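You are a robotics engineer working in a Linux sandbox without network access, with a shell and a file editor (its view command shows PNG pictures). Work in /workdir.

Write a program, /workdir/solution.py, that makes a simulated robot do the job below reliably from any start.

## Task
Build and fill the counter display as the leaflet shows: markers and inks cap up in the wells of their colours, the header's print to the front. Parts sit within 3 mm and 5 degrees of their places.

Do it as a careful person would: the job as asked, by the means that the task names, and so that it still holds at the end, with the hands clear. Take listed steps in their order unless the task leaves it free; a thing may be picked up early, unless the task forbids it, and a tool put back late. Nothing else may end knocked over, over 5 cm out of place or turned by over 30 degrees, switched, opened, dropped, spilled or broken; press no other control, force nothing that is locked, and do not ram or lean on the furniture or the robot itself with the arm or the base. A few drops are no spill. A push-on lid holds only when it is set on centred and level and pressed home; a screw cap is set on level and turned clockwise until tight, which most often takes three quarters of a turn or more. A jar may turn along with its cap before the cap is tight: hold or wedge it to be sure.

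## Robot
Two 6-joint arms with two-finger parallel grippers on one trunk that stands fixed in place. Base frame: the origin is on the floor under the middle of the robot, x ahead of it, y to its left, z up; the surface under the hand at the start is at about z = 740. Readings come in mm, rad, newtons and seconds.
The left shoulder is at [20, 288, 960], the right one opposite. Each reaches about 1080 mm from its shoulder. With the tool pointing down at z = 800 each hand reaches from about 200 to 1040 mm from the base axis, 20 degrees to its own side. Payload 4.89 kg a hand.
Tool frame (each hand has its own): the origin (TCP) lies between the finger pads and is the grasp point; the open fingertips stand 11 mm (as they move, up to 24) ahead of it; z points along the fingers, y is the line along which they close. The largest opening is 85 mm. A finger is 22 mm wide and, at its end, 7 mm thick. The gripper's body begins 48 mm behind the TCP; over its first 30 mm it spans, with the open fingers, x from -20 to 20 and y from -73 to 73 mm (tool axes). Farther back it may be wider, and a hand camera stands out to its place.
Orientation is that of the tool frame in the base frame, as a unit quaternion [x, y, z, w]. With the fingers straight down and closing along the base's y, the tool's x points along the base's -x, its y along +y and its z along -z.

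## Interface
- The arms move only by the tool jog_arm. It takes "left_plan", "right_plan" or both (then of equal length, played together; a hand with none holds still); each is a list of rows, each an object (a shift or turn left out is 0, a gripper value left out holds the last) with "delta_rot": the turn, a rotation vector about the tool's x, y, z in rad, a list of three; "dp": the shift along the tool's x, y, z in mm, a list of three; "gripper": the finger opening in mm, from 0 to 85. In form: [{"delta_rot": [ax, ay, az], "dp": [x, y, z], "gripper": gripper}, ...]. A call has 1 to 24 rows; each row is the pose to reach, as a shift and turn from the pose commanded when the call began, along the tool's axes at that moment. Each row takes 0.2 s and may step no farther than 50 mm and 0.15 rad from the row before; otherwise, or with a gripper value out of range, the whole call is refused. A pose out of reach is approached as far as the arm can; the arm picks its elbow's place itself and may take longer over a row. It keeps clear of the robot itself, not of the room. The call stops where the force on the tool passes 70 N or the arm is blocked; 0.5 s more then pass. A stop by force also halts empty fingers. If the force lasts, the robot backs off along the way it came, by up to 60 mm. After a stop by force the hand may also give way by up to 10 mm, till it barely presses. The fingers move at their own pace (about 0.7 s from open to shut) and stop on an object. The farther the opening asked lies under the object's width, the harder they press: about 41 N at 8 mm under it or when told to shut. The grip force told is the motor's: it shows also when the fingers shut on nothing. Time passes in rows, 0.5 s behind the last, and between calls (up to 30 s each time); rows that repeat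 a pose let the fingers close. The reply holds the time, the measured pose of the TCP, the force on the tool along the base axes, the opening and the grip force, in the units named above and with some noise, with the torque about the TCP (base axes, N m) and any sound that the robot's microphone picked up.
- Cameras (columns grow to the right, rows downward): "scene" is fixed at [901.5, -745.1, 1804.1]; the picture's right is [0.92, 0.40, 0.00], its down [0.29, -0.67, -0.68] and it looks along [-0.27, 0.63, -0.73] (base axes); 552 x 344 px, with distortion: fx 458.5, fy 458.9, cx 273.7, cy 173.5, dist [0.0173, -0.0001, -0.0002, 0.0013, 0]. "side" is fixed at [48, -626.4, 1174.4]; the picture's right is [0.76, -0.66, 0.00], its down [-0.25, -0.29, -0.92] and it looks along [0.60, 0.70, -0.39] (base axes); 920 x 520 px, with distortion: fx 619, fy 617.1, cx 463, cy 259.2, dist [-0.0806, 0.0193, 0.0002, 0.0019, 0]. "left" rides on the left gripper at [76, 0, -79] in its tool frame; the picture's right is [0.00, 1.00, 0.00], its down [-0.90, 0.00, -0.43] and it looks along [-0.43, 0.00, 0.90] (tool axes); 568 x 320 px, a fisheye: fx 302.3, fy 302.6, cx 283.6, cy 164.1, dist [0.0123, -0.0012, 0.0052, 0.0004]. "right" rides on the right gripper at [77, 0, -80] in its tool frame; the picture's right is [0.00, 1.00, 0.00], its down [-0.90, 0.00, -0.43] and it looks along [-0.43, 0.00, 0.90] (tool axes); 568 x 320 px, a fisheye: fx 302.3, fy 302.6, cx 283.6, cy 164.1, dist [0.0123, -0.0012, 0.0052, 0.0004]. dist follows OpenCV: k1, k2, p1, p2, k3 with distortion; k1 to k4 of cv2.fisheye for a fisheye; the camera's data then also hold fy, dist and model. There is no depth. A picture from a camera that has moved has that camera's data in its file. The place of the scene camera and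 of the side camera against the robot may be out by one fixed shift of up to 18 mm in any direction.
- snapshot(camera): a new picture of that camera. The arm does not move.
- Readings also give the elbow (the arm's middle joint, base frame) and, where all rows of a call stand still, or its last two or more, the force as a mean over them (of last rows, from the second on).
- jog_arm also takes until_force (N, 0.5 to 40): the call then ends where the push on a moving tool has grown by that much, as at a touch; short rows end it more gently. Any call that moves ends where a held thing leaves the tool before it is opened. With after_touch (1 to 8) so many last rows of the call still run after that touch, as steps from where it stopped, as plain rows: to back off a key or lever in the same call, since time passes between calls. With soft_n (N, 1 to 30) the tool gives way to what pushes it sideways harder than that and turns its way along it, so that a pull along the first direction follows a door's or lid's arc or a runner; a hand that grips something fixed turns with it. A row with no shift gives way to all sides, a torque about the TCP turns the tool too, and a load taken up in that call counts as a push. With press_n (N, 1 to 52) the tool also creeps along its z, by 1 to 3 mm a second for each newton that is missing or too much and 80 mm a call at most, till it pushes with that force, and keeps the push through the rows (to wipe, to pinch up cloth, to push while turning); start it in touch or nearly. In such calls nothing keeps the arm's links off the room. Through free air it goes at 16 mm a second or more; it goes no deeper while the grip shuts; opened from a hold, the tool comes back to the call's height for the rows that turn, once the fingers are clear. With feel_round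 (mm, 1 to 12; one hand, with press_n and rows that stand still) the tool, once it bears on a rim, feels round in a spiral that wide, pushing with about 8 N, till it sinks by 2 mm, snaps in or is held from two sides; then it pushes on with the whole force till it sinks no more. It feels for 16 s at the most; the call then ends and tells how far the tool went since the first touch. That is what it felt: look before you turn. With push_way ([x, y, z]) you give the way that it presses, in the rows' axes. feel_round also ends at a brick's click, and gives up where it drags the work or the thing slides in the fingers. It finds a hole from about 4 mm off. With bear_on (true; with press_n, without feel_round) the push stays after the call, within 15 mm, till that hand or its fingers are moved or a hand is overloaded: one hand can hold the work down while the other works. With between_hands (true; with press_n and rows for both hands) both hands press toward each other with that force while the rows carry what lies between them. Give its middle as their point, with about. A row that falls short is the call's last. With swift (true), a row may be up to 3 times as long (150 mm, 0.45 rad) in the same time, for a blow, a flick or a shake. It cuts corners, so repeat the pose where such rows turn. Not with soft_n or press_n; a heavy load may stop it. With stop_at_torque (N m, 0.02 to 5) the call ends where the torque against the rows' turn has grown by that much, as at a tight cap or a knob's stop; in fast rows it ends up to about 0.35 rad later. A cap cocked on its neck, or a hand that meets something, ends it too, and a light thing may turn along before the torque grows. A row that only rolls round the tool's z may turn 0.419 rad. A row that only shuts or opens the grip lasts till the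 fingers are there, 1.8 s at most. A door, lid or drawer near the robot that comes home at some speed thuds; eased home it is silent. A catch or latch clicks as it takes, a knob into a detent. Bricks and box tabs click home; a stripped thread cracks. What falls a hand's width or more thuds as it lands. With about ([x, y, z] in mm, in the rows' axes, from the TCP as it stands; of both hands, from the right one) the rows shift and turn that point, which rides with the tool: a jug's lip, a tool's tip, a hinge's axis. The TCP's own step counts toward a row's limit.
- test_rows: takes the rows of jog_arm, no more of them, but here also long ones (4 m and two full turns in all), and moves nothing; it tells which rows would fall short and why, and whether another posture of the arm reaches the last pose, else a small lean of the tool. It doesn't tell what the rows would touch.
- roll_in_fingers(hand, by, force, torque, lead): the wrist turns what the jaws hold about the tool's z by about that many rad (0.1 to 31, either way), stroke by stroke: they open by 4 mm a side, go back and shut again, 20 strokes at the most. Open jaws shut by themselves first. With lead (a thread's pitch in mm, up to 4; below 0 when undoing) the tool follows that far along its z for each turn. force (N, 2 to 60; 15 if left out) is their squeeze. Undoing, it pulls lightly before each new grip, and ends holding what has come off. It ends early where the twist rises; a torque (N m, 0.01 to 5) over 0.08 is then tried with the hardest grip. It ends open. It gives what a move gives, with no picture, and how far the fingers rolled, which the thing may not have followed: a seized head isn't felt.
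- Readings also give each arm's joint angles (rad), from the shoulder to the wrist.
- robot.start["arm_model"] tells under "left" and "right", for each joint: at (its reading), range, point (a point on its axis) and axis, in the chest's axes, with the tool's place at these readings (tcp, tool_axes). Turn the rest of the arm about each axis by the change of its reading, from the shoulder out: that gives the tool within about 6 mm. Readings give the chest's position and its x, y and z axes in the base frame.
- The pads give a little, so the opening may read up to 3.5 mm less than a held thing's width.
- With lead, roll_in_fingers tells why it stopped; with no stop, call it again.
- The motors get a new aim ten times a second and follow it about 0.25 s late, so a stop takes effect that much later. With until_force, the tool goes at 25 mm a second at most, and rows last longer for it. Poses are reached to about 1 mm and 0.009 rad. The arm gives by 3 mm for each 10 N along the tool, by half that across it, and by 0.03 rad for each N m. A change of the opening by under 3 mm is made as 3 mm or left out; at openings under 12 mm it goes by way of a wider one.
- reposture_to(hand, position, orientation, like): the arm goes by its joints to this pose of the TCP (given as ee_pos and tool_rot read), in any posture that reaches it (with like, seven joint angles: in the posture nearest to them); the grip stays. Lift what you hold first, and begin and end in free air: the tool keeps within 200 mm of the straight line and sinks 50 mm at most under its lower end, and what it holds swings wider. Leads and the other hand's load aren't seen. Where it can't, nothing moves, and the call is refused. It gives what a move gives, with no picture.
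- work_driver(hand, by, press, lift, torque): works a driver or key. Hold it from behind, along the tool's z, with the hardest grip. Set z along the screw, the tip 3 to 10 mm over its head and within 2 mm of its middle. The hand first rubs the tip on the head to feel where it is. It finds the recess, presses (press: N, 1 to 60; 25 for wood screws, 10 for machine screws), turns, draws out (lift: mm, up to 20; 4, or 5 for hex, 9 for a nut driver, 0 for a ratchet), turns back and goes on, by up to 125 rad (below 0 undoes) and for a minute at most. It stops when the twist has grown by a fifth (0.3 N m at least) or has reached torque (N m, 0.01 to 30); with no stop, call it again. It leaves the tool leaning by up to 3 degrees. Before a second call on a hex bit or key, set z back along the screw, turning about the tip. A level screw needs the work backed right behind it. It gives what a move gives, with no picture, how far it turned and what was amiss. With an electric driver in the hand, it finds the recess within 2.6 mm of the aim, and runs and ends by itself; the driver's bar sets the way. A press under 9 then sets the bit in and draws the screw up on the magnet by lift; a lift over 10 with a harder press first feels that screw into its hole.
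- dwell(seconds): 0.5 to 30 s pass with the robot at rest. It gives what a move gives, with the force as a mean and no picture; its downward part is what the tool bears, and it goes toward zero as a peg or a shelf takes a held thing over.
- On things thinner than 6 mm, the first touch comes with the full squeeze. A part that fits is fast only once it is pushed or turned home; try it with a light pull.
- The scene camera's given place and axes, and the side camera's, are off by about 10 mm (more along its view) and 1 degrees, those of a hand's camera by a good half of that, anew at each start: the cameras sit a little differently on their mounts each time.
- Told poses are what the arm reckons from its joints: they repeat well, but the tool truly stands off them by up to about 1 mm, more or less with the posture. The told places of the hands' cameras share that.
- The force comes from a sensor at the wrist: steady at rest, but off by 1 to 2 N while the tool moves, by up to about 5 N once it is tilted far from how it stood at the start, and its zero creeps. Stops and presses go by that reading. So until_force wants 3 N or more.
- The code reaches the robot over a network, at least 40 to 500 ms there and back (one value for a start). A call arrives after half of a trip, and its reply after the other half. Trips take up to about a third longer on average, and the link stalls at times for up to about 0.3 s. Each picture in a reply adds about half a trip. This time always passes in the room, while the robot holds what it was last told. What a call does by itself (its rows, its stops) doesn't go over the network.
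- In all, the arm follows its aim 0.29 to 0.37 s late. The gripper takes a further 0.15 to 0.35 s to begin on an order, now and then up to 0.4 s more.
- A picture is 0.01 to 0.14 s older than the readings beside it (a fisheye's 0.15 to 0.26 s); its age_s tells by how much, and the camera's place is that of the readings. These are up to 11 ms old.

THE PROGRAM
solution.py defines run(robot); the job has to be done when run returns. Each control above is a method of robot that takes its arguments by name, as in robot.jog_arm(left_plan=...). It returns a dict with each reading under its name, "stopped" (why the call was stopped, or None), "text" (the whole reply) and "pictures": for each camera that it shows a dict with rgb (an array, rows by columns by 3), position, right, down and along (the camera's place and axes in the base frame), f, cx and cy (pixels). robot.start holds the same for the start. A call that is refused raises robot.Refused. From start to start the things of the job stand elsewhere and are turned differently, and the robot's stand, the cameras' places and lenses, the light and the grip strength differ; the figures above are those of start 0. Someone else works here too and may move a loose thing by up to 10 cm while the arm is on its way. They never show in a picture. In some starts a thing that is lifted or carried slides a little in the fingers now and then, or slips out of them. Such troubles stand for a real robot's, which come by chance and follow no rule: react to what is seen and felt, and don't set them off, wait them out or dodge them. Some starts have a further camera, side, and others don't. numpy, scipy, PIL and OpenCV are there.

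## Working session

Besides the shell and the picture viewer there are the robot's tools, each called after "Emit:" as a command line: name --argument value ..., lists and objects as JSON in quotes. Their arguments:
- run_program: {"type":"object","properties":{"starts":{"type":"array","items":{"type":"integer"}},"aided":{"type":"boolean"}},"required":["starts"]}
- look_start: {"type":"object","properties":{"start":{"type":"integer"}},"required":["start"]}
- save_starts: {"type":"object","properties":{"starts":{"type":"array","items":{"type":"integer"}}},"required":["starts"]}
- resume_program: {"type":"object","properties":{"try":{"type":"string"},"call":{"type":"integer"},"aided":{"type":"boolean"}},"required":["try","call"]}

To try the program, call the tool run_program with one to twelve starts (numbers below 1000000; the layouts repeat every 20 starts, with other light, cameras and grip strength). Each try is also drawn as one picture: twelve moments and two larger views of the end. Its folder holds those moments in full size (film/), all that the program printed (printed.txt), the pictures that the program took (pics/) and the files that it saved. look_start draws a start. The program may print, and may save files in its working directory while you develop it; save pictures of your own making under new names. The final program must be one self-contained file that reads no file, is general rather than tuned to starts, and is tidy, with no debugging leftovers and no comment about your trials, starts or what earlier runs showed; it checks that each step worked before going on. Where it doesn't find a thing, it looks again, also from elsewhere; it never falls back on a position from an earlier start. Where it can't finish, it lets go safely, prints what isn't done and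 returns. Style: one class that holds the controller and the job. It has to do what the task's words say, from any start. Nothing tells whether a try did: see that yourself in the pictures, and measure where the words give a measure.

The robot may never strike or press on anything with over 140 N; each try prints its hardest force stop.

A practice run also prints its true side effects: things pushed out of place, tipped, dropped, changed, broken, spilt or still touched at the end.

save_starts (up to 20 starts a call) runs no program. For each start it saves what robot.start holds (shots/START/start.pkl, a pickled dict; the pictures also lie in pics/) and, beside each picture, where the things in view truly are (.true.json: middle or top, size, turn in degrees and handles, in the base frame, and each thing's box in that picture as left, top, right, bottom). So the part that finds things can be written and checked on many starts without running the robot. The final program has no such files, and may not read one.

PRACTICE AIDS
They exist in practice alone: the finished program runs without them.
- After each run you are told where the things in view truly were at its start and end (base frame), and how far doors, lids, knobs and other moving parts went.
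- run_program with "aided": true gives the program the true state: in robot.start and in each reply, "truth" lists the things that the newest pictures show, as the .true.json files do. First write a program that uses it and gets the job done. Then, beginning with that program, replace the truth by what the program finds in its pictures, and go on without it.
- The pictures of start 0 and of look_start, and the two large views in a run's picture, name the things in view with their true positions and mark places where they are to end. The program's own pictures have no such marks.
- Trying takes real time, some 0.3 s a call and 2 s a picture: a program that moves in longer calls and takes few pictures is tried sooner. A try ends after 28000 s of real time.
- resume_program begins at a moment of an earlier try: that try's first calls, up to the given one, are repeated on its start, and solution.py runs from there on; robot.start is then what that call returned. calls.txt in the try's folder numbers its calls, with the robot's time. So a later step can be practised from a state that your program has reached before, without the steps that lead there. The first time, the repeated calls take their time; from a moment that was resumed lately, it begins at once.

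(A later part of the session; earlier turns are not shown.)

```bash
cd /workdir; cat src/e_debug.py; cat ed.py
```

```text
# ================================================================ development only
import pickle, time, traceback
BIAS = 0
DROPS = (0, 1, 2)
MOVES = 0
INSPECT = 0
ONLY = ('cheek', 'bridge')

SAID = []


def print(*a):
    import builtins
    t = ' '.join(str(x) for x in a)
    if t not in SAID[-3:] and not (DROPS and ('slipped' in t and len(SAID) and SAID[-1].startswith('DROP') or t.startswith('Not done'))): builtins.print(t[:110])
    SAID.append(t)


class Recorder:
    def __init__(s, robot):
        s.r = robot; s.Refused = robot.Refused; s.start = robot.start; s.log = [('start', {}, s.pack(robot.start))]; s.truth = []
    def pack(s, r):
        r = {k: v for k, v in r.items() if k != 'text' or 'time_s' not in r}
        r['pictures'] = {k: dict(p, rgb=cv2.imencode('.png', p['rgb'], [cv2.IMWRITE_PNG_COMPRESSION, 6])[1]) for k, p in r.get('pictures', {}).items() if k in SIDE}
        return r
    def __getattr__(s, name):
        def call(**kw):
            r = getattr(s.r, name)(**kw)
            if 'truth' in r: s.truth = r['truth']
            s.log.append((name, kw, s.pack(r))); return r
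        return call


class Debug(DisplayBuilder):
    lines = []; biased = None; drops = {}; skip = (); notes = []
    def __init__(s, robot):
        super().__init__(robot); g = np.random.default_rng(int(robot.start['pictures']['left']['rgb'].sum()))
        s.drops = {s.parts[i].name: ('mid', g.uniform()) for i in (DROPS if isinstance(DROPS, tuple) else [g.choice(3), *g.choice(range(3, 9), 2, replace=False), g.choice(range(9, 12))] if DROPS else [])}
    def say(s, *a):
        s.lines.append(f"[{len(s.robot.log)} {s.state['time_s']:.0f}s] " + ' '.join(str(x) for x in a))
    def truth_of(s, part, pose):
        key = dict(cheek='cheek', bridge='bridge', header='header', marker=part.colour + ' refill marker', ink=part.colour + ' ink refill')[part.kind]
        c = apply(pose, (part.skin.min(0) + part.skin.max(0)) / 2)
        return min([t for t in s.robot.truth if key in t['name']], key=lambda t: np.linalg.norm(c - t['centre']), default=None)
    def true_of(s, part, pose):
        t = s.truth_of(part, pose); c = apply(pose, (part.skin.min(0) + part.skin.max(0)) / 2)
        return f"err {(c - t['centre']).round(1)} tilt {angle(pose[:3, 2], UP):.1f}/{t['tilt']}" if t else ''
    def best_fit(s, body, views, starts, sigma, axes=None):
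        r = super().best_fit(body, views, starts, sigma, axes)
        import sys
        who = sys._getframe(1).f_code.co_name
        if r is None and not who.startswith('search'):
            q = s.fit(body, views, starts[0], sigma, axes); s.say('  ', who, body.name, 'NONE', round(q.share, 2), q.count, s.has_colour(body, views, q.pose), s.true_of(body, starts[0]))
        elif r is not None: s.say('  ', who, body.name, len(starts), round(r.share, 2), r.count, s.true_of(body, r.pose))
        return r
    def fit_base(s, view, start, sigma):
        r = super().fit_base(view, start, sigma)
        s.say('   base', view.hand, round(r.share, 2), r.count, r.pose[:3, 3].round(1), round(yaw_of(r.pose), 1)); return r
    def move(s, hand, target, step=45, touch=None):
        if s.load and s.load.hand == hand and s.load.part.name in s.drops:
            stage, k = s.drops[s.load.part.name]; now = s.tool(hand); way = (target - now)[:3, 3]
            up = target[2, 3] - (s.load.rest @ inverse(s.load.in_hand))[2, 3]; want = 15 + 70 * k
            if stage == 'lift' and up > want and way[2] > 2 or stage == 'mid' and np.linalg.norm(way[:2]) > 100:
                P = s.path(hand, now, target, 2, 8)
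                super().move(hand, raised(target, want - up) if stage == 'lift' else P[int(len(P) * (0.15 + 0.6 * k))], step)
                part = s.load.part; del s.drops[part.name]; s.say('DROP', stage, s.tool(hand)[:3, 3].round())
                s.jog(hand, [dict(gripper=part.width + 8)] * 4); s.jog(hand, [dict(dp=[0, 0, 0])] * 8)
                print('DROP', part.name)
                s.jog(hand, [dict(gripper=max(0, part.width - 9))] * 5)
        if BIAS and (step, touch) in ((1.5, 6), (2.5, 13)) and s.tries == 0 and s.biased is not None: target = at_height(s.biased, target[2, 3]); s.biased = None
        r = super().move(hand, target, step, touch)
        if touch and (r or step < 3): s.say('  touch' if r else '  notouch', (s.tool(hand) - target)[:3, 3].round(1), s.state[hand + '_contact_force'], s.state['stopped'] if r and 'as was asked' not in s.state['stopped'] else '')
        if (step, touch) in ((1.5, 6), (2.5, 13)): s.tries += 1
        return r
    def measure_grip(s, views):
        r = super().measure_grip(views); x = s.load.slid
        s.say('   slide', round(x, 1), untwist(s.load.in_hand)[:3].round(1), 'y', round(apply(s.load.in_hand, (0, 0, s.load.part.grip[0]))[1], 2))
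        if abs(x) > 3 and f'slid{x:.0f}' not in s.notes: s.notes.append(f'slid{x:.0f}')
        return r
    def lift(s):
        p = (s.force(s.load.hand) - s.load.free_force).round(1); s.say('  push', p)
        if np.linalg.norm(p[:2]) > 1.5: s.notes.append(f'push{np.linalg.norm(p[:2]):.0f}')
        super().lift()
    def grip(s, part, plan, width):
        s.say('  grasp', plan.hand, s.coordinates(plan.hand, plan.pose).round(), round(plan.opening), 'part', part.pose[:3, 3].round(), part.pose[:3, 2].round(2), 'flat', part.flat); super().grip(part, plan, width)
    def rearrange(s, part):
        s.say('REARRANGE', part.name, s.true_of(part, part.pose)); super().rearrange(part)
    def plan_stand_up(s, hand, part):
        r = super().plan_stand_up(hand, part); s.say('  plan_stand_up', hand, r and s.coordinates(hand, r.end).round())
        if r: s.notes.append('standup')
        return r
    def plan_lay_out(s, hand, part):
        t = time.process_time(); r = super().plan_lay_out(hand, part); s.say('  plan_lay_out', hand, r and s.coordinates(hand, r.end).round(), round(time.process_time() - t))
        if r: s.notes.append('layout')
        return r
    def install(s, part):
        if ONLY and part.kind not in ONLY or part.kind in s.skip: return
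        s.say('INSTALL', part.name); s.tries = 0; s.notes = []
        if MOVES: s.mislead(part)
        if INSPECT and part.name[:4] in ('blac', 'blue', 'firs', 'brid', 'head', 'purp'): s.probe(part, 'empty')
        try: super().install(part)
        except RuntimeError as e:
            if not DROPS: raise
            if part.kind == 'cheek': s.skip = ('bridge',)
            print('GAVE UP', part.name); s.clear_hands(); return
        if INSPECT and part.name[:4] in ('blac', 'blue', 'firs', 'brid', 'head', 'purp'): s.probe(part, 'full')
        off = inverse(s.base.pose @ part.goal) @ part.pose
        s.say('DONE', part.name, s.tries, off[:3, 3].round(1), off[:2, 2].round(3) * 57)
        if s.tries > 1 or s.notes: print(part.name, 'tries', s.tries, *s.notes)
    def mislead(s, part):
        g = np.random.default_rng(len(s.robot.log) + int(s.base.pose[0, 3] * 100)); u = g.uniform()
        d, a, yaw = g.uniform(8, 100), g.uniform(0, 6.3), g.uniform(-12, 12)
        def about(c): return frame(c + (d * np.cos(a), d * np.sin(a), 0), yaw) @ frame(-c)
        if u < 0.3 or part.kind == 'header' and u < 0.6:
            s.set_base(about(s.base.pose[:3, 3]) @ s.base.pose); s.notes.append(f'BASE{d:.0f}')
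        elif u > 0.7:
            m = about(part.pose[:3, 3]); s.notes.append(f'PART{d:.0f}')
            for p in s.parts:
                if p.kind == part.kind and not p.placed: p.pose = m @ p.pose; p.home = m @ p.home; p.seen = p.pose[:3, 3]
            s.wide_views = []
        s.say('MISLEAD', s.notes)
    def probe(s, part, what):
        keep = dict(vars(part)); part.seen = (s.base.pose @ part.goal)[:3, 3]; part.placed = False
        if what == 'full': part.pose = None
        base = s.base.pose; s.say('PROBE', what, part.name); r = s.inspect(part); s.say('PROBED', what, part.name, r); vars(part).update(keep)
    def header_truth(s, part):
        s.snapshot(part.hand); T = s.robot.truth
        h = [t for t in T if 'header' in t['name']]; b = [t for t in T if 'base' in t['name']]
        if not (h and b): return 'no truth'
        y = s.base.pose[:3, 1]
        return f"{(np.array(h[0]['centre']) - b[0]['centre']) @ y - 56:.1f}mm"
    def check(s, part, cameras):
        r = super().check(part, cameras)
        if r and part.kind == 'header': s.notes.append(f'lean{(inverse(s.base.pose) @ part.pose)[1, 2] * 57.3:.1f}/{s.header_truth(part)}')
        return r
    def feel_for_opening(s, hand):
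        a = s.tool(hand); t = s.state['time_s']; super().feel_for_opening(hand); m = (s.tool(hand) - a)[:3, 3].round(1)
        s.say('  feel', m, round(s.state['time_s'] - t), s.state[hand + '_contact_force'], (s.state['stopped'] or '')[28:90]); s.notes.append(f'feel{m[2]:.0f}')
    def line_up(s, hand, target, point=(0, 0, 0)):
        if BIAS and np.any(point) and s.tries == 0:
            t = np.random.default_rng(len(s.robot.log)).uniform(0, 6.3); target = frame((BIAS * np.cos(t), BIAS * np.sin(t), 0)) @ target; s.biased = target
        super().line_up(hand, target, point)
    def clear_hands(s):
        import sys
        s.say('CLEAR'); super().clear_hands()


def run(robot):
    np.set_printoptions(suppress=True)
    r = Recorder(robot); d = Debug(r)
    try: d.build()
    except Exception: print('CRASH', traceback.format_exc()[-420:])
    finally:
        pickle.dump(r.log, open('log.pkl', 'wb')); open('trace.txt', 'w').write('\n'.join(d.lines) + '\n')
def sub(path, old, new, count=1):
    s=open(path).read(); assert s.count(old)>=1,(path,old); open(path,'w').write(s.replace(old,new) if count==0 else s.replace(old,new,count))
def between(path,a,b,new):
    s=open(path).read(); i=s.index(a); j=s.index(b,i); open(path,'w').write(s[:i]+new+s[j:])
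A,B,C,D,E='src/a_head.py','src/b_vision.py','src/c_motion.py','src/d_job.py','src/e_debug.py'
```

```bash
cd /workdir; cat src/b_vision.py
```

```text
    # ------------------------------------------------------------ pictures

    @staticmethod
    def told_pose(picture):
        axes = Rotation.from_matrix(np.array([picture[k] for k in ("right", "down", "along")]).T)
        return twist(np.r_[picture["position"], axes.as_rotvec()])

    def snapshot(self, hand):
        """A hand camera's picture with its corrected pose and what hides parts of it."""
        picture = self.robot.snapshot(camera=hand)["pictures"][hand]
        told, rgb = self.told_pose(picture), picture["rgb"].astype(np.float32) / 255
        fingers = [(piece, self.tool(hand)) for piece in hand_model(self.opening(hand))[4:]]
        return Record(hand=hand, told=told, pose=told @ self.mount[hand], rgb=rgb, masks={},
                      light=cv2.GaussianBlur(rgb ** 2.2, (0, 0), 0.6), lens=np.array(picture["dist"]),
                      darkest=cv2.erode(rgb.min(-1), np.ones((9, 9))),
                      focal=np.array([picture["f"], picture["fy"]]),
                      centre=np.array([picture["cx"], picture["cy"]]),
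                      fingers=fingers, other_hand=self.hand_solids(OTHER[hand]))

    @staticmethod
    def project(view, points, pose=None):
        seen = apply(inverse(view.pose if pose is None else pose), points)
        radius = np.hypot(seen[..., 0], seen[..., 1]) + 1e-9
        theta = np.minimum(np.arctan2(radius, seen[..., 2]), 1.4)
        bent = theta * np.polyval(np.r_[view.lens[::-1], 1], theta ** 2)
        return seen[..., :2] * (bent / radius)[..., None] * view.focal + view.centre

    @staticmethod
    def in_picture(view, pixels, border=0):
        height, width = view.rgb.shape[:2]
        return ((pixels >= border) & (pixels <= np.array([width, height]) - 1 - border)).all(-1)

    @staticmethod
    def sample(image, pixels):
        pixels = pixels.astype(np.float32)
        return cv2.remap(image, pixels[..., 0], pixels[..., 1], cv2.INTER_LINEAR,
                         borderMode=cv2.BORDER_REPLICATE)

    @staticmethod
    def entry(piece, pose, eye, points, grown=0.0):
        """Where the rays from eye enter a solid: 1 is at their points, inf a miss."""
        back = inverse(pose)
        start = apply(back, eye)
        rays = apply(back, points) - start
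        hit = np.full(len(points), np.inf)
        middle = piece.middle - start
        near = middle @ middle - (unit(rays) @ middle) ** 2 < (piece.radius + grown) ** 2
        if near.any():
            outside = piece.planes[:, :3] @ start + piece.planes[:, 3] - grown
            rate = rays[near] @ piece.planes[:, :3].T + 1e-12
            reach = -outside / rate
            first = np.where(rate < 0, reach, 0).max(1)
            last = np.where(rate > 0, reach, np.inf).min(1)
            hit[near] = np.where((first < last) & (last > 0), first, np.inf)
        return hit

    def scenery(self, but):
        """The solids, with their poses, of all known things but one."""
        return [(piece, body.pose) for body in [self.base] + self.parts
                if body is not but and body.pose is not None for piece in body.solids]

    # ------------------------------------------------------------ fitting to edges

    @staticmethod
    def loops(body, eye):
        """The silhouettes of a body's solids and the outlines of the marks that face the eye."""
        for index, piece in enumerate(body.solids):
            rays = piece.corners - eye
            ahead = unit(unit(rays).mean(0))
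            across = unit(np.cross(ahead, np.eye(3)[np.argmin(abs(ahead))]))
            flat = np.c_[rays @ across, rays @ np.cross(ahead, across)] / np.maximum(rays @ ahead, 1.0)[:, None]
            order = cv2.convexHull(flat.astype(np.float32), returnPoints=False)[:, 0]
            yield piece.corners[order], piece.colour, 1, index
        for patch in body.marks:
            if patch.facing @ unit(eye - patch.corners.mean(0)) > 0.25:
                yield patch.corners, patch.colour, -1 if patch.hole else 1, -1

    def contour(self, body, pose, view):
        """Points on a body's edges that a view can show, in the body's frame.

        Each has a tangent, a direction out of its colour and that colour's name.
        """
        eye = apply(inverse(pose), view.pose[:3, 3])
        found = []
        for corners, colour, sign, owner in self.loops(body, eye):
            closed = np.vstack([corners, corners[:1]])
            sides = np.diff(closed, axis=0)
            seen = np.linalg.norm(np.diff(unit(closed - eye), axis=0), axis=1) * view.focal[0]
            ends = np.r_[0, np.cumsum(seen)]
            steps = np.arange(1.2, ends[-1], 2.5)
            side = np.searchsorted(ends, steps) - 1
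            spots = closed[side] + sides[side] * ((steps - ends[side]) / seen[side])[:, None]
            normal = unit(np.cross(sides[side], spots - eye))
            normal *= sign * np.sign(((spots - corners.mean(0)) * normal).sum(1))[:, None]
            found.append((spots, unit(sides[side]), normal, np.full(len(spots), colour), np.full(len(spots), owner)))
        points, tangents, outward, colours, owners = map(np.concatenate, zip(*found))

        world, eye = apply(pose, points), view.pose[:3, 3]
        pixels = self.project(view, world)
        keep = self.in_picture(view, pixels, 4) & (world[:, 2] > body.hidden)
        depth = np.linalg.norm(world - eye, axis=1)
        pixel_out = outward * (depth / view.focal[0])[:, None]
        beside, within = apply(pose, points + 2 * pixel_out), apply(pose, points - 0.7 * pixel_out)
        for piece, place in view.fingers + view.other_hand:
            keep &= self.entry(piece, place, eye, world, 1.5) > 1 - 1.5 / depth
        behind, backdrop = np.full(len(points), np.inf), np.full(len(points), "", object)
        for index, (piece, place) in enumerate([(s, pose) for s in body.solids] + self.scenery(body)):
            if index < len(body.solids):
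                keep &= np.isin(owners, (-1, index)) | (self.entry(piece, place, eye, within) > 1 - 7.5 / depth)
            else:
                keep &= self.entry(piece, place, eye, world, 1.0) > 1 - 5 / depth
            hit = np.where(owners != index, self.entry(piece, place, eye, beside), np.inf)
            backdrop[hit < behind] = piece.colour
            behind = np.minimum(behind, hit)
        keep &= (owners < 0) | (backdrop != colours)
        if body is self.base:
            # A side face is as white as the top, so only its lower edge counts, and only if it shows wide.
            face = -outward[:, 2] * BASE_TOP * view.focal[0] / depth
            inner = (abs(points[:, :2]) < (129, 69)).all(1)
            keep &= inner | (owners < 0) & (face < 0.3) | (points[:, 2] < 1) & (face > 9)
            for piece, place in self.scenery(body):
                if piece.colour == "white":
                    keep &= distance(piece, apply(inverse(place), world)) > 3
        else:
            # White doesn't show against a glaring backdrop.
            keep &= (colours != "white") | (self.sample(view.darkest, pixels[None])[0] < 0.88)
        return points[keep], tangents[keep], outward[keep], colours[keep]

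    def match_edges(self, view, points, tangents, outward, colours, reach):
        """For each contour point: the image's normal, the edge found along it, and whether one was."""
        pixels = self.project(view, points)
        along = unit(self.project(view, points + 0.2 * tangents) - pixels)
        normals = np.c_[along[:, 1], -along[:, 0]]
        normals *= np.sign(((self.project(view, points + outward) - pixels) * normals).sum(1))[:, None]
        steps = np.arange(-reach - 2, reach + 2.1, 0.5)
        line = pixels[:, None] + steps[None, :, None] * normals[:, None]
        light = sum(self.sample(view.light, line + k * along[:, None]) for k in (-1, 0, 1)) / 3
        seen = (light + 1e-4) ** (1 / 2.2)
        weights = np.array([CONTRAST[colour] for colour in colours])[:, None]
        level = (np.dstack([seen, seen.min(-1)]) * weights).sum(-1) / (seen.mean(-1) + 0.3)
        fall = np.maximum(level[:, 3:-5] - level[:, 5:-3], 0.5 * (level[:, :-8] - level[:, 8:]))
        steep = np.linalg.norm(light[:, 2:-4] - light[:, 4:-2], axis=-1)
        change = np.linalg.norm(seen[:, 3:-5] - seen[:, 5:-3], axis=-1)
        peak = (steep[:, 1:-1] >= steep[:, :-2]) & (steep[:, 1:-1] > steep[:, 2:])
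        merit = np.where(peak & (fall > 0.015) & (change > 0.025), (abs(fall) * change) ** 0.3, 0)
        merit *= np.exp(-0.5 * (steps[4:-4] / reach) ** 2)
        best, rows = merit.argmax(1) + 1, np.arange(len(points))
        before, top, after = (steep[rows, best + k] for k in (-1, 0, 1))
        offset = steps[best + 3] + 0.25 * (before - after) / np.minimum(before - 2 * top + after, -1e-9)
        return normals, pixels + normals * offset[:, None], merit.max(1) > 0

    def fit(self, body, views, start, sigma, axes=None, reaches=(7, 4, 2.5, 2)):
        """Fits a body's pose to the edges in the views.

        sigma says how far it may stray from start, in the frame axes (its own if None).
        The result tells the share of the contour that lies on edges, and their count.
        """
        axes = start if axes is None else axes
        local, step = inverse(axes) @ start, np.zeros(6)
        result = failure = Record(pose=start, share=0.0, count=0, merit=0.0)
        for reach in reaches:
            matches, total = [], 0
            for view in views:
                points, tangents, outward, colours = self.contour(body, result.pose, view)
                total += len(points)
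                if len(points):
                    turn = result.pose[:3, :3].T
                    normals, edges, found = self.match_edges(
                        view, apply(result.pose, points), tangents @ turn, outward @ turn, colours, reach)
                    matches.append((view, points[found], normals[found], edges[found]))
            if sum(len(match[1]) for match in matches) < max(12, total / 4):
                return failure

            def misses(trial):
                pose = axes @ twist(trial) @ local
                return np.concatenate([((self.project(v, apply(pose, p)) - e) * n).sum(1)
                                       for v, p, n, e in matches])

            miss = misses(step)
            slope = np.array([(misses(step + n) - miss) / n.sum() for n in np.diag([0.1] * 3 + [0.001] * 3)]).T
            change = np.zeros(6)
            for scale in np.geomspace(reach / 2, max(0.4, reach / 6), 6):
                weight = min(1, 70 / len(miss)) / (1 + ((miss + slope @ change) / scale) ** 2) / (2.5 * scale) ** 2
                system = slope.T @ (slope * weight[:, None]) + np.diag(sigma ** -2.0)
                change = -np.linalg.solve(system, slope.T @ (weight * miss) + step / sigma ** 2)
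            step = step + change
            count = int((abs(misses(step)) < 0.9).sum())
            result = Record(pose=axes @ twist(step) @ local, share=count / total, count=count,
                            merit=count / total * np.sqrt(count))
        return result

    def best_fit(self, body, views, starts, sigma, axes=None):
        """The best of the fits from several starts; None unless the edges and the colour bear it out."""
        fits = [self.fit(body, views, start, sigma, axes if axes is not None else frame(start[:3, 3]))
                for start in starts]
        fits = [fit for fit in fits if fit.share > 0.42 and fit.count > 18 and self.has_colour(body, views, fit.pose)]
        return max(fits, key=lambda fit: fit.merit, default=None)

    # ------------------------------------------------------------ finding parts by colour

    def mask(self, view, colour):
        """How much each pixel is of a colour; -1 where the fingers hide it."""
        if colour not in view.masks:
            hue, saturation, value = cv2.split(cv2.cvtColor(view.rgb / self.tint[view.hand], cv2.COLOR_RGB2HSV))
            if colour == "black":
                mask = (value < 0.66 * np.percentile(value, 60)) & (saturation * value < 0.07)
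            elif colour == "white":
                mask = cv2.morphologyEx(value * (1 - saturation), cv2.MORPH_CLOSE, np.ones((5, 5)))
            else:
                middle, width = HUES[colour]
                mask = (abs(wrap(hue - middle)) < width) & (saturation > 0.25)
            mask = cv2.GaussianBlur(mask.astype(np.float32), (0, 0), 0.8)
            self.cover(mask, view, view.fingers, -1)
            mask[[0, -1]] = mask[:, [0, -1]] = -1
            view.masks[colour] = mask
        return view.masks[colour]

    def cover(self, mask, view, solids, value):
        """Sets a mask to a value where solids, given with their poses, show in a view."""
        for piece, place in solids:
            points = np.linspace(piece.facets, np.roll(piece.facets, 1, axis=1), 5).reshape(-1, 3)
            pixels = self.project(view, apply(place, points + 1.5 * np.sign(points - piece.middle)))
            if self.in_picture(view, pixels).any():
                cv2.fillConvexPoly(mask, cv2.convexHull(pixels.round().astype(np.int32)), value)

    def unexplained(self, view, part):
        """A copy of a view in which other known parts of a part's colour don't count as that colour."""
        mask = self.mask(view, part.colour).copy()
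        self.cover(mask, view, [(piece, other.pose) for other in self.parts for piece in other.coloured
                                if other is not part and other.pose is not None and piece.colour == part.colour], 0)
        return Record(**{**vars(view), "masks": {part.colour: mask}})

    def shown(self, view, colour, points):
        mask = self.mask(view, colour)
        pixels = np.clip(self.project(view, points) + 0.5, 0, np.array(mask.shape[::-1]) - 1).astype(int)
        return mask[pixels[..., 1], pixels[..., 0]]

    def has_colour(self, body, views, pose):
        """Whether a part's colour shows where a pose puts it. A white thing passes."""
        if body.solids[0].colour == "white":
            return True
        points = apply(pose, body.probes[0])
        values = np.concatenate([self.shown(view, body.colour, points[points[:, 2] > body.hidden]) for view in views])
        return values[values >= 0].sum() > 0.15 * (values >= 0).sum()

    def filled(self, views, colour, points):
        """How well the views agree that a colour is at these points, from 0 to 1."""
        values = np.array([self.shown(view, colour, points) for view in views])
        return (np.maximum(values, 0).sum(0) / np.maximum((values >= 0).sum(0), min(2, len(views)))) ** 2

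    def guesses(self, part, views, stance):
        """The poses in a stance (a pose over the origin) that best explain the part's colour."""
        probed = [apply(stance, points) for points in part.probes]
        middle = probed[0].mean(0) * [1, 1, 0]
        core, shell, label = (points[points[:, 2] > part.hidden] - middle for points in probed)
        yaws = np.arange(0, 360, 360 if part.round and stance[2, 2] > 0.9 else 6)
        spots = np.stack(np.meshgrid(np.arange(130, 900, 4.0), np.arange(-680, 680, 4.0), 0), -1)
        nearest = core[np.argsort(np.linalg.norm(core[:, :2], axis=1))[:3]]
        rough = self.filled(views, part.colour, spots + nearest).mean(-1)
        # Patches wider than any part, such as shadows or the floor, don't count.
        rough = cv2.morphologyEx(rough, cv2.MORPH_TOPHAT, np.ones((17, 17))).ravel()
        spots = spots.reshape(-1, 3)[np.argsort(-rough)[:min(150000 // len(yaws), (rough > 0.1).sum())]]
        scores = np.zeros((len(spots), len(yaws)))
        for k, yaw in enumerate(yaws):
            def mean(colour, points):
                return self.filled(views, colour, spots[:, None] + apply(frame(yaw=yaw), points)).mean(1)

            scores[:, k] = mean(part.colour, core[:32]) - mean(part.colour, shell[:32])
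            if part.colour == "black" and not part.hidden:
                # Shadows pass for black too, so the white label has to tell.
                scores[:, k] += 2 * (mean("white", label) - mean("white", core[:16]))
        found = []
        while len(found) < 20 and scores.size and scores.max() > 0.08:
            spot, k = np.unravel_index(scores.argmax(), scores.shape)
            found.append(frame(spots[spot], yaws[k]) @ frame(-middle) @ stance)
            scores[np.ix_(np.linalg.norm(spots - spots[spot], axis=1) < 14, abs(wrap(yaws - yaws[k])) < 40)] = 0
        if part.kind == "header":
            found += [pose @ frame(yaw=180) for pose in found]
        elif stance[2, 2] < 0.1:
            found += [pose @ frame((0, 0, part.skin[:, 2].max()), pitch=180) for pose in found[:5]]
        return [pose for pose in found
                if self.clearance(apply(pose, part.probes[0]), self.scenery(part), 0) > -3]

    def search(self, part, views, anywhere):
        """Looks for a part in its holder and, with anywhere, also standing or lying elsewhere."""
        views = [self.unexplained(view, part) for view in views]
        sunk = part.hidden = TABLE_Z + part.holder[2]
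        starts = self.guesses(part, views, frame((0, 0, TABLE_Z + part.rest)))
        lean = 1 if part.kind == "header" else 0.15
        found = held = self.best_fit(part, views, starts, spread((4, 4, 0.6), (lean, lean, 5)))
        at_home = held and (part.home is None or np.linalg.norm((held.pose - part.home)[:3, 3]) < 10)
        if anywhere and not (at_home and held.share > 0.72):
            part.hidden = 0
            loose = self.search_loose(part, views)
            if loose and (not held or loose.merit > (1.15 if at_home else 1) * held.merit):
                found = loose
        if found is None or found.merit < 4.2:
            return False
        part.pose, part.seen, part.flat = found.pose, found.pose[:3, 3], found is held or found.flat
        if found is held:
            part.hidden, part.home = sunk, found.pose
        return True

    def search_loose(self, part, views):
        """The best fit of a part outside its holder. One flat on the table or on the base is favoured."""
        stances = [(raised(pose, lift), lift in (0, BASE_TOP))
                   for pose, lift in product([np.eye(4)] + part.lying, (0, 12, BASE_TOP, 35, 78))]
        leaning = [frame(pitch=pitch) @ pose for pose, pitch in product(part.lying[:1], (-60, -38, -18, 18))]
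        stances += [(raised(pose, -apply(pose, part.skin)[:, 2].min()), False) for pose in leaning or [frame(roll=28)]]
        fits = []
        for stance, level in stances:
            starts = self.guesses(part, views, raised(stance, TABLE_Z))
            for flat in {False, level}:
                sigma = spread((4, 4, 0.3), (0.2, 0.2, 6)) if flat else spread((4, 4, 4), (6, 6, 6))
                found = self.best_fit(part, views, starts, sigma)
                for _ in range(2):
                    found = found and self.best_fit(part, views, [found.pose], sigma)
                if found:
                    fits.append(Record(**vars(found), flat=flat))
        best = max(fits, key=lambda fit: fit.merit * (1.1 if fit.flat else 1), default=None)
        return best and self.settle(part, best)

    def settle(self, part, fit):
        """Lays a fit flat on the table if it is nearly so and nothing is near that could prop the part up."""
        for stance in part.lying or [np.eye(4)]:
            flat = frame((*fit.pose[:2, 3], TABLE_Z), yaw_of(fit.pose @ inverse(stance))) @ stance
            points = apply(flat, part.skin)
            if (abs(np.sort(apply(fit.pose, part.skin)[:, 2]) - np.sort(points[:, 2])).max() < 12
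                    and self.clearance(points, self.holders() + self.scenery(part), 1, False) > 0):
                return Record(pose=flat, merit=fit.merit, flat=True)
        return fit

    def leaflet_block(self, views):
        """The wedge that the leaflet's stand takes up, and its pose; None if no such white face shows."""
        def on_face(across, heights):
            return [(x, 0.53 * z, z) for x, z in product(across, heights)]

        across, heights = np.linspace(-195, 195, 12), (20, 60, 100, 140)
        within = on_face(across, (7,)) + on_face((-202, 202), heights)
        without = on_face(across, (-7,)) + on_face((-218, 218), heights)
        xs = np.arange(self.base.pose[0, 3] + 60, 1000, 6)
        spots = np.stack(np.meshgrid(xs, np.arange(-450, 450, 8), TABLE_Z), -1).reshape(-1, 1, 3)
        best, pose = 0.04, None
        for yaw in range(-126, -53, 3):
            inside, outside = (np.array([self.shown(view, "white", spots + apply(frame(yaw=yaw), points))
                                         for view in views]) for points in (within, without))
            score = np.where((inside >= 0) & (outside >= 0), np.clip(inside - outside, -0.15, 0.15), 0).mean((0, 2))
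            if score.max() > best:
                best, pose = score.max(), frame(spots[score.argmax(), 0], yaw)
        corners = on_face((-215, 215), (0, 265)) + list(product((-215, 215), (195,), (0, 265)))
        return None if pose is None else (hull_of(None, np.array(corners)), pose)

    # ------------------------------------------------------------ finding the base

    def table_plan(self, view, xs, ys):
        """A view as seen from straight above, at the height of the base's top, and its median colour."""
        grid = np.stack([*np.meshgrid(xs, ys), np.full((len(ys), len(xs)), TABLE_Z + BASE_TOP)], -1)
        pixels = self.project(view, grid)
        plan, shown = self.sample(cv2.GaussianBlur(view.rgb, (0, 0), 1), pixels), self.in_picture(view, pixels)
        grey = np.median(plan[shown], axis=0)
        return np.where(shown[..., None], plan / grey, 1), grey

    def base_guesses(self, view):
        """Poses at which the base's top correlates best with a view."""
        cell, half = 2.5, 64
        xs, ys = np.arange(100, 900, cell), np.arange(-560, 560, cell)
        plan, grey = self.table_plan(view, xs, ys)
        self.tint.setdefault(view.hand, grey / grey.mean())
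        paints = dict(white=(0.6, 0.6, 0.6), black=(0.35, 0.35, 0.35), blue=(0.4, 0.9, 1.5),
                      green=(0.5, 1.25, 0.7), orange=(1.6, 1.1, 0.5), red=(1.5, 0.5, 0.5),
                      purple=(0.85, 0.5, 1.1))
        fine = np.ones((8 * half, 8 * half, 3), np.float32)

        def paint(corners, colour):
            spots = np.round(corners[:, :2] * 4 / cell + 4 * half - 0.5).astype(np.int32)
            cv2.fillConvexPoly(fine, spots, colour)

        paint(outline(130, 70), (1.6, 1.6, 1.6))
        for patch in self.base.marks[1:]:
            paint(patch.corners, paints[patch.colour])
            if not patch.hole:
                paint(0.72 * patch.corners + 0.28 * patch.corners.mean(0), (0.7, 0.7, 0.7))

        def features(image):
            image = cv2.GaussianBlur(image.astype(np.float32), (0, 0), 1)
            level = image.mean(-1, keepdims=True)
            image = level + 2.5 * (image - level)
            return image - cv2.GaussianBlur(image, (0, 0), 8)

        pattern = features(cv2.resize(fine, (2 * half, 2 * half), interpolation=cv2.INTER_AREA))
        plan = features(plan)
        guesses = []
        for yaw in range(0, 360, 5):
            turn = cv2.getRotationMatrix2D((half - 0.5, half - 0.5), -yaw, 1)
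            score = cv2.matchTemplate(plan, cv2.warpAffine(pattern, turn, pattern.shape[:2]), cv2.TM_CCORR)
            _, best, _, (col, row) = cv2.minMaxLoc(score)
            guesses.append((best, xs[col] + (half - 0.5) * cell, ys[row] + (half - 0.5) * cell, yaw))
        return [frame((x, y, TABLE_Z), yaw) for _, x, y, yaw in sorted(guesses, reverse=True)[:4]]

    def solve_mount(self, sightings):
        """A camera's true place on its hand, from the base's poses fitted in several views.

        Returns the correction, the base's pose and the worst view's miss in pixels.
        """
        spots = np.array(list(product((-110, 0, 110), (-50, 50), (BASE_TOP,))))
        seen = [self.project(view, apply(pose, spots)) for view, pose in sightings]
        first = sightings[0][1]
        flat = frame((*first[:2, 3], TABLE_Z), yaw_of(first))

        def misses(x):
            points = apply(flat @ twist(x[6:]), spots)
            return np.array([self.project(view, points, view.told @ twist(x[:6])) - pixels
                             for (view, _), pixels in zip(sightings, seen)])

        sigma = np.r_[spread((10, 10, 15), (1, 1, 1)), spread((99, 99, 1), (0.05, 0.05, 99))]
        x = least_squares(lambda x: np.r_[misses(x).ravel() / 0.7, x / sigma], np.zeros(12), x_scale=sigma).x
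        worst = np.sqrt((misses(x) ** 2).sum(-1).mean(-1)).max()
        return twist(x[:6]), flat @ twist(x[6:]), worst
```

```bash
cd /workdir; cat src/c_motion.py; sed -n 1,260p src/d_job.py
```

```text
    # ------------------------------------------------------------ moving

    def tool(self, hand):
        turn = Rotation.from_quat(self.state[f"{hand}_tool_rot"]).as_rotvec()
        return twist(np.r_[self.state[f"{hand}_ee_pos"], turn])

    def opening(self, hand):
        return self.state[f"{hand}_opening"]

    def force(self, hand):
        return np.array(self.state[f"{hand}_contact_force"])

    def hand_solids(self, hand):
        return [(piece, self.tool(hand)) for piece in hand_model(self.opening(hand))]

    @staticmethod
    def middle_yaw(hand, pose):
        """The tool's yaw at which the last joint is in the middle of its range."""
        arm = apply(pose, (0, 0, -240))[:2] - (60, 420 * SIDE[hand])
        return np.degrees(np.arctan2(arm[1], arm[0]) + SIDE[hand] * np.arcsin(min(1, 134 / np.linalg.norm(arm))))

    def coordinates(self, hand, pose):
        """Position, yaw, pitch and roll of a tool pose, with the yaw that the wrist can reach."""
        yaw, roll, pitch = Rotation.from_matrix((pose @ DOWN)[:3, :3]).as_euler("ZXY", degrees=True)
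        middle = self.middle_yaw(hand, pose)
        return np.r_[pose[:3, 3], middle + wrap(yaw - middle), pitch, roll]

    def path(self, hand, start, end, step, turn):
        """Tool poses on the straight way from start to end, at most a step and a turn apart."""
        first, last = self.coordinates(hand, start), self.coordinates(hand, end)
        count = int(max(np.linalg.norm((last - first)[:3]) / step, abs(last - first)[3:].sum() / turn)) + 1
        return [frame(x[:3], *x[3:]) @ DOWN for x in np.linspace(first, last, count + 1)[1:]]

    def rows(self, hand, poses):
        """Poses as rows, with rotation vectors that run on past half a turn."""
        rows, turn = [], np.zeros(3)
        for pose in poses:
            step = untwist(inverse(self.tool(hand)) @ pose)
            turn = min((step[3:], step[3:] - 2 * np.pi * unit(step[3:])), key=lambda v: np.linalg.norm(v - turn))
            rows.append(dict(dp=step[:3].tolist(), delta_rot=turn.tolist()))
        return rows

    def in_reach(self, hand, poses):
        return "every row is in reach" in self.robot.test_rows(**{f"{hand}_plan": self.rows(hand, poses)})["text"]

    def reachable(self, hand, pose):
        """Whether the arm can come over a pose from where it is, and down to it."""
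        start, height = self.tool(hand), max(SAFE_Z, pose[2, 3])
        over = at_height(start, max(height, start[2, 3]))
        return self.in_reach(hand, [over, *self.path(hand, over, at_height(pose, height), 300, 60), pose])

    def jog(self, hand, rows, **options):
        """Runs rows, and notices if a held part has gone."""
        self.state = self.robot.jog_arm(**{f"{hand}_plan": rows}, **options)
        load = self.load
        if load:
            load.part.pose = self.tool(load.hand) @ load.in_hand
            if self.opening(load.hand) < load.width - 2.5:
                load.part.seen, self.load = load.part.pose[:3, 3], None
                raise RuntimeError("it slipped out of the fingers")

    def set_fingers(self, hand, opening):
        if abs(self.opening(hand) - opening) > 2:
            self.jog(hand, [dict(gripper=opening)])
            self.jog(hand, [dict(gripper=opening)])

    def move(self, hand, target, step=45, touch=None):
        """Moves straight to a pose. With touch (N) it stops at a contact and tells if there was one."""
        poses = self.path(hand, self.tool(hand), target, step, 8)
        while poses:
            now, poses = poses[:20], poses[20:]
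            self.jog(hand, self.rows(hand, now + now[-1:]), **(dict(until_force=touch) if touch else {}))
            if self.state["stopped"] and touch:
                return True
            if self.state["stopped"] or np.linalg.norm((self.tool(hand) - now[-1])[:3, 3]) > 8:
                raise RuntimeError(f"the {hand} arm fell short ({self.state['stopped'] or 'out of reach'})")
        return False

    def line_up(self, hand, target, point=(0, 0, 0)):
        """Moves sideways until a point of the tool frame is over where the target pose has it."""
        for _ in range(4):
            now = self.tool(hand)
            miss = np.linalg.norm((apply(now, point) - apply(target, point))[:2])
            if miss < 0.5 and np.linalg.norm(untwist(inverse(now) @ target)[3:]) < 0.012:
                break
            self.move(hand, at_height(target, now[2, 3]), step=15)

    def feel_for_opening(self, hand):
        """Presses a held part down and moves it round in a small spiral until it sinks in."""
        down = self.tool(hand)[:3, :3].T @ -UP
        self.jog(hand, [dict(dp=[0, 0, 0])] * 2, press_n=15, feel_round=4, push_way=down.tolist())

    def obstacles(self, hand, part):
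        """The solids that a hand which handles a part has to keep off."""
        return self.scenery(part) + ([self.leaflet] if self.leaflet else []) + self.hand_solids(OTHER[hand])

    def holders(self, taken=None):
        """Rough blocks for the racks and the tray in which the parts were found, but that of one to be taken out."""
        return [(solid(None, *((z, *part.holder[:2]) for z in (-40, part.holder[2]))), at_height(part.home, TABLE_Z))
                for part in self.parts if part.home is not None and not (part is taken and part.hidden)]

    @staticmethod
    def clearance(points, obstacles, enough, table=True):
        """The least gap between points and the obstacles or the table, but at most enough."""
        least = min(enough, points[:, 2].min() - TABLE_Z) if table else enough
        for piece, pose in obstacles:
            near = np.linalg.norm(points - apply(pose, piece.middle), axis=1) < piece.radius + enough
            if near.any():
                least = min(least, distance(piece, apply(inverse(pose), points[near])).min())
        return least

    def travel(self, hand, target):
        """Goes up and across to above a pose, just high enough to clear everything known."""
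        start, body = self.tool(hand), skin(hand_model(self.opening(hand)))[::3]
        part = self.load.part if self.load and self.load.hand == hand else None
        if part:
            body = np.vstack([body, apply(self.load.in_hand, part.skin)])
        lowest = max(start[2, 3], target[2, 3])
        start, end = at_height(start, lowest), at_height(target, lowest)
        swept = np.vstack([apply(pose, body) for pose in [start] + self.path(hand, start, end, 20, 8)])
        obstacles = self.obstacles(hand, part) + self.holders()
        for rise in range(0, 330, 15):
            if self.clearance(swept + rise * UP, obstacles, 30) >= 30:
                break
        else:
            raise RuntimeError(f"the {hand} hand has no free way")
        # Near the shoulder, the elbow folds to its end unless the hand goes higher.
        way = [start] + self.path(hand, start, end, 100, 25)
        rise = next((higher for higher in range(rise, rise + 240, 60)
                     if self.in_reach(hand, [raised(pose, higher) for pose in way])), rise)
        if lowest + rise > self.tool(hand)[2, 3] + 2:
            self.move(hand, raised(start, rise), step=30)
        self.move(hand, raised(end, rise))

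    def park(self, hand):
        """Takes a hand out of the way, high on its own side."""
        target = frame((380, 430 * SIDE[hand], SAFE_Z + 40)) @ DOWN
        if np.linalg.norm((self.tool(hand) - target)[:2, 3]) > 10:
            self.travel(hand, target)

    def look(self, hand, spot, yaw, pitch, away):
        """A view of a spot from a safe height, or None if the hand can't get there."""
        pose = frame(spot, yaw, pitch) @ DOWN
        eye, along = self.camera[hand][:3, 3], self.camera[hand][:3, 2]
        pose[:3, 3] -= pose[:3, :3] @ (eye + away * along)
        along = pose[:3, :3] @ along
        pose[:3, 3] += along * max(0, SAFE_Z - pose[2, 3]) / along[2]
        body = apply(pose, skin(hand_model(85)))
        if self.clearance(body, self.hand_solids(OTHER[hand]), 70) < 70 or not self.reachable(hand, pose):
            return None
        self.travel(hand, pose)
        if self.tool(hand)[2, 3] > pose[2, 3] + 3:
            self.move(hand, pose)
        self.set_fingers(hand, 85)
        return self.snapshot(hand)

    # ------------------------------------------------------------ knowing where things are

    def set_base(self, pose):
        for part in self.parts:
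            if part.placed:
                part.pose = pose @ inverse(self.base.pose) @ part.pose
        self.base.pose = pose

    def fit_base(self, view, start, sigma):
        """The base's pose in a view, fitted with the parts in it as they stand at start."""
        known = self.base.pose
        self.set_base(start)
        found = self.fit(self.base, [view], start, sigma, reaches=(9, 6, 4, 2.5, 2))
        self.set_base(start if known is None else known)
        return found

    def search_base(self, view, starts):
        """The best fit of the base in a view, from starts and from wherever its top seems to show."""
        return max((self.fit_base(view, start, spread((10, 10, 15), (1, 1, 4)))
                    for start in self.base_guesses(view) + starts), key=lambda fit: fit.merit)

    def find_base(self, hand):
        """Finds the base anywhere on the table. Returns the view and the pose fitted in it."""
        self.park(OTHER[hand])
        bridge = self.parts[2]
        for y, yaw in product((0, 150, -150), (0, -40, 40)):
            view = self.look(hand, (480, y, TABLE_Z), yaw * SIDE[hand], 18, 440)
            if view is None:
                continue
            guesses = self.guesses(bridge, [view], frame((0, 0, TABLE_Z + BRIDGE_SEAT))) if bridge.placed else []
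            found = self.search_base(view, [pose @ frame(yaw=spin) @ inverse(bridge.goal)
                                            for pose, spin in product(guesses[:8], bridge.spins)])
            if found.share > 0.72 and found.count > 80:
                self.set_base(frame((*found.pose[:2, 3], TABLE_Z), yaw_of(found.pose)))
                return view, found.pose
        raise RuntimeError("the base is not to be seen")

    def calibrate(self, hand):
        """Measures how a hand's camera sits, from views of the base all round."""
        for _ in range(3):
            sightings = [self.find_base(hand)]
            for yaw, pitch, away in ((0, 15, 340), (-70, -5, 350), (-130, 15, 330), (-30, -15, 400), (60, 20, 330)):
                self.mount[hand], pose, _ = self.solve_mount(sightings)
                view = self.look(hand, apply(pose, BASE_TOP * UP), yaw * SIDE[hand], pitch, away)
                if view is not None:
                    found = self.search_base(view, [pose])
                    if found.share > 0.7:
                        sightings.append((view, found.pose))
            self.mount[hand], pose, worst = self.solve_mount(sightings)
            if len(sightings) > 4 and worst < 0.9:
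                return self.set_base(pose)
            self.mount[hand] = np.eye(4)
        raise RuntimeError(f"the {hand} camera's views of the base don't agree")

    def find_leaflet(self, hand):
        """Finds the leaflet's stand behind the base, so that the hands keep off it."""
        spot = self.base.pose[:3, 3] + (230, 0, 40)
        views = [view for yaw in (-25, 25) if (view := self.look(hand, spot, yaw, -10, 560))]
        if views:
            self.leaflet = self.leaflet_block(views)

    def track_base(self, views):
        """Follows the base in the first view that shows it, and lines the others up with that one.

        Returns the views; none at all if the base isn't about where it was.
        """
        lined_up, tracked = [], False
        for view in views:
            level = frame((*self.base.pose[:2, 3], TABLE_Z), yaw_of(self.base.pose))
            found = self.fit_base(view, level, spread((4, 4, 0.7), (0.1, 0.1, 2)))
            if found.share > 0.62 and found.count > 40:
                if tracked:
                    view = Record(**{**vars(view), "pose": self.base.pose @ inverse(found.pose) @ view.pose})
                else:
                    self.set_base(found.pose)
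                tracked = True
            lined_up.append(view)
        return lined_up if tracked else []

    def find(self, part, anywhere=False):
        """Looks for a part round where it was last seen, or its like, and then all over the table."""
        if len(self.wide_views) > 1 and not anywhere and self.search(part, self.wide_views, False):
            return
        like = [other.seen for other in self.parts if other.kind == part.kind and other.seen is not None]
        first = part.seen if part.seen is not None else np.mean(like or [(540, 300 * SIDE[part.hand], 0)], axis=0)
        others = sorted(product((380, 620), (-400, -130, 130, 400)), key=lambda p: np.linalg.norm(first[:2] - p))
        for x, y in [first[:2]] + others:
            hand = self.hand_for(part, y)
            self.park(OTHER[hand])
            self.wide_views = []
            for yaw, pitch in ((0, -5), (-45, 10), (35, 10), (-90, 15)):
                view = self.look(hand, (x, y, TABLE_Z + 50), yaw * SIDE[hand], pitch, 400)
                if view is None:
                    continue
                self.wide_views = self.wide_views[-2:] + [view]
                count = len(self.wide_views)
                if count > 1 and self.search(part, self.wide_views, anywhere or count > 2):
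                    return
        raise RuntimeError(f"the {part.name} is not to be seen")

    def follow(self, part, view):
        """Brings a loose part's pose up to date from a near view."""
        axes = frame(apply(part.pose, (0, 0, 0 if part.hidden else part.grip[0] / 2)), yaw_of(part.pose))
        if part.kind == "header":
            # It shows only edge-on, and it may lean either way.
            sigma = spread((0.3, 4, 0.5), (1, 0.2, 3))
            starts = [part.pose @ frame((0, y, 0), roll=lean) for y, lean in product((0, -2, 2), (0, -1.2, 1.2))]
            found = (self.best_fit(part, [view], starts[:1], sigma, axes)
                     or self.best_fit(part, [view], starts, sigma, axes))
        else:
            sigma = spread((4, 4, 0.5 if part.hidden else 0.15), (0.15, 0.15, 3))
            found = part.flat and self.best_fit(part, [view], [part.pose], sigma, axes)
            if not found and not part.hidden:
                starts = [part.pose, raised(part.pose, 4)]
                found = self.best_fit(part, self.wide_views + [view], starts, spread((4, 4, 1.5), (2, 2, 3)), axes)
                part.flat = False
        if not found:
            raise RuntimeError("it is not where it was")
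        part.pose, part.seen = found.pose, found.pose[:3, 3]

    def measure_grip(self, views):
        """Fits how the held part sits in the fingers. Returns the fit.

        The part may have slid down, and one that has met a rim may have pivoted between the pads.
        """
        load, tool = self.load, self.tool(self.load.hand)
        axes, gripped = frame(tool[:3, 3], yaw_of(tool @ DOWN)), tool @ load.gripped
        pivots = load.knocked and len(views) > 1
        sigma = spread((2 if len(views) > 1 else 0.4, 1.5, 2), (0.2, 4 if pivots else 0.4, 0.5))
        starts = [axes @ frame(pitch=pitch) @ inverse(axes) @ raised(gripped, -load.slid)
                  for pitch in ((0, -3, 3) if pivots else (0,))]
        found = self.best_fit(load.part, views, starts, sigma, axes)
        if load.part.kind != "header" or len(views) > 1:
            other = self.best_fit(load.part, views, [raised(gripped, -slide) for slide in range(0, 44, 4)], sigma, axes)
            if other and other.share > 0.5 and other.count > 40 and (not found or other.merit > 1.15 * found.merit):
                found = other
        if found:
            load.in_hand, load.part.pose = inverse(tool) @ found.pose, found.pose
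            load.slid = gripped[2, 3] - found.pose[2, 3]
            if pivots:
                load.gripped = inverse(tool) @ raised(found.pose, load.slid)
        return found

    def centre_camera(self):
        """Trims a camera's mount until the held part shows midway between the fingers.

        Far things stay where they show, since the mount was measured on those.
        """
        load, near, far = self.load, 110, 370
        off = apply(load.in_hand, (0, 0, load.part.grip[0]))[1]
        turn = 0.7 * np.clip(off, -2, 2) / (far - near)
        self.mount[load.hand] = self.mount[load.hand] @ twist(np.array([-far * turn, 0, 0, 0, turn, 0]))

    def confirm(self, part, views):
        """Whether the views show a part seated in its place rather than caught above it."""
        part.hidden, goal = 0, self.base.pose @ part.goal
        leans = np.linspace(-2.4, 2.4, 7) if part.kind == "header" else [0]
        seated = self.best_fit(part, views, [goal @ frame(roll=lean) for lean in leans],
                               spread((0.8, 0.8, 3), (1.5, 1.5, 0.7)))
        if seated is None:
            return False
        caught = part.kind != "header" and self.best_fit(part, views, [raised(goal, rise) for rise in (9, 18)],
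                                                         spread((4, 4, 2), (4, 4, 2)))
        if caught and caught.share > seated.share and caught.pose[2, 3] > goal[2, 3] + 7:
            return False
        off = inverse(goal) @ seated.pose
        if np.linalg.norm(off[:2, 3]) < 2.7 and abs(off[2, 3]) < 5 and angle(off[:3, 2], UP) < 4:
            part.pose, part.placed = seated.pose, True
        return part.placed

    def check(self, part, cameras):
        """Draws the first of the hands up off a part, and confirms its seat in views from before and after."""
        hand, part.placed = cameras[0], False
        views = [self.snapshot(hand)]
        self.move(hand, raised(self.tool(hand), 55), step=12)
        views += [self.snapshot(camera) for camera in cameras]
        return self.confirm(part, self.track_base(views) or views)

    def inspect(self, part):
        """Whether a part that has left the hand over its place is seated there after all."""
        hand, (height, yaws, pitch) = part.hand, part.grip
        if np.linalg.norm(part.seen[:2] - (self.base.pose @ part.goal)[:2, 3]) > 40:
            return False
        self.park(OTHER[hand])
        seat = self.best_seat(hand, part, inverse(frame((0, 0, height), yaws[0], pitch) @ DOWN))
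        if seat is None:
            return False
        self.set_fingers(hand, part.opening)
        self.travel(hand, raised(seat.pose, 120))
        self.move(hand, raised(seat.pose, 45), step=5, touch=7)
        return self.accept(part, [hand] + self.post_watcher(hand, part))

    # ------------------------------------------------------------ choosing grips

    @staticmethod
    def hand_for(part, y):
        return part.hand if y * SIDE[part.hand] > -130 else OTHER[part.hand]

    def best_pose(self, hand, part, poses, opening, costs=repeat(0)):
        """Of tool poses, the one in reach with the most room, the least turn of the wrist and the least cost.

        Poses like those that have failed before are shunned.
        """
        body, obstacles, holders = skin(hand_model(opening)), self.obstacles(hand, part), self.holders(part)
        ranked = []
        for pose, cost in zip(poses, costs):
            turn = abs(self.coordinates(hand, pose)[3] - self.middle_yaw(hand, pose))
            # The small rise keeps a thin plate from passing between the points.
            points = np.vstack([apply(raised(pose, rise), body) for rise in (0, 4, 30)])
            if turn < 170 and abs(pose[2, 1]) < 0.2 and (gap := self.clearance(points, obstacles, 10)) > 0:
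                repeats = sum(8 / max(8, np.linalg.norm((pose - other)[:3, 3]))
                              for other in self.shunned if abs(pose[:3, 1] @ other[:3, 1]) > 0.9)
                cost += 10 - self.clearance(points, holders, gap) + (turn / 80) ** 2 + 12 * repeats
                ranked.append(Record(pose=pose, opening=opening, cost=cost))
        ranked.sort(key=lambda option: option.cost)
        return next((option for option in ranked if self.reachable(hand, option.pose)), None)

    def best_seat(self, hand, part, in_hand):
        """The best tool pose that puts a held part in its place."""
        goal = self.base.pose @ part.goal
        poses = [goal @ frame(yaw=spin) @ inverse(in_hand) for spin in part.spins]
        return self.best_pose(hand, part, poses, part.opening)

    @staticmethod
    def kept_above(floor, width, tool):
        """A tool pose, raised until fingers that have closed to a width are clear of a height."""
        fingers = np.vstack([piece.corners for piece in hand_model(width)[4:]])
        return raised(tool, max(0, max(floor, TABLE_Z) + 1.5 - apply(tool, fingers)[:, 2].min()))

    def best_grasp(self, hand, part):
        """The tool pose with which an upright part can best be both taken and put in its place."""
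        height, yaws, favoured = part.grip
        floor, options = part.pose[2, 3] - (20 if part.hidden else 0), []
        shifts = (0, 45, -45, 85, -85) if part.kind == "bridge" else (0,)
        ways = [(shift, 0) for shift in shifts] + [(0, pitch) for pitch in (-10, 10, 20, -20, 40)]
        for order, (shift, pitch) in enumerate(ways):
            for yaw in yaws:
                hold = frame((shift, 0, height), yaw, favoured + pitch) @ DOWN
                poses = [self.kept_above(floor, part.width, part.pose @ frame(yaw=spin) @ hold) for spin in part.spins]
                grasp = self.best_pose(hand, part, poses, part.opening)
                seat = grasp and self.best_seat(hand, part, self.in_hand(part, grasp.pose))
                if seat:
                    grasp.cost += seat.cost + order
                    options.append(grasp)
            if any(option.cost < 12 + order for option in options):
                break
        return min(options, key=lambda option: option.cost, default=None)

    def has_room(self, hand, part, poses, opening, margin):
        """Whether the hand and the end of its forearm keep a margin off all other things in these poses."""
        body = skin(hand_model(opening))[::2]
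        forearm = [(x, y * SIDE[hand], -65) for x, y in product((-160, -100, -40), range(-50, 190, 25))]
        points = np.vstack([np.vstack([apply(pose, body),
                                       apply(frame(apply(pose, (0, 0, -242)), self.middle_yaw(hand, pose)), forearm)])
                            for pose in poses])
        obstacles = self.obstacles(hand, part) + self.holders()
        return (points[:, 2].min() > TABLE_Z - 2 and self.clearance(points, obstacles, margin, False) >= margin
                and all(self.reachable(hand, pose) for pose in poses))

    def slants(self, part, lying):
```

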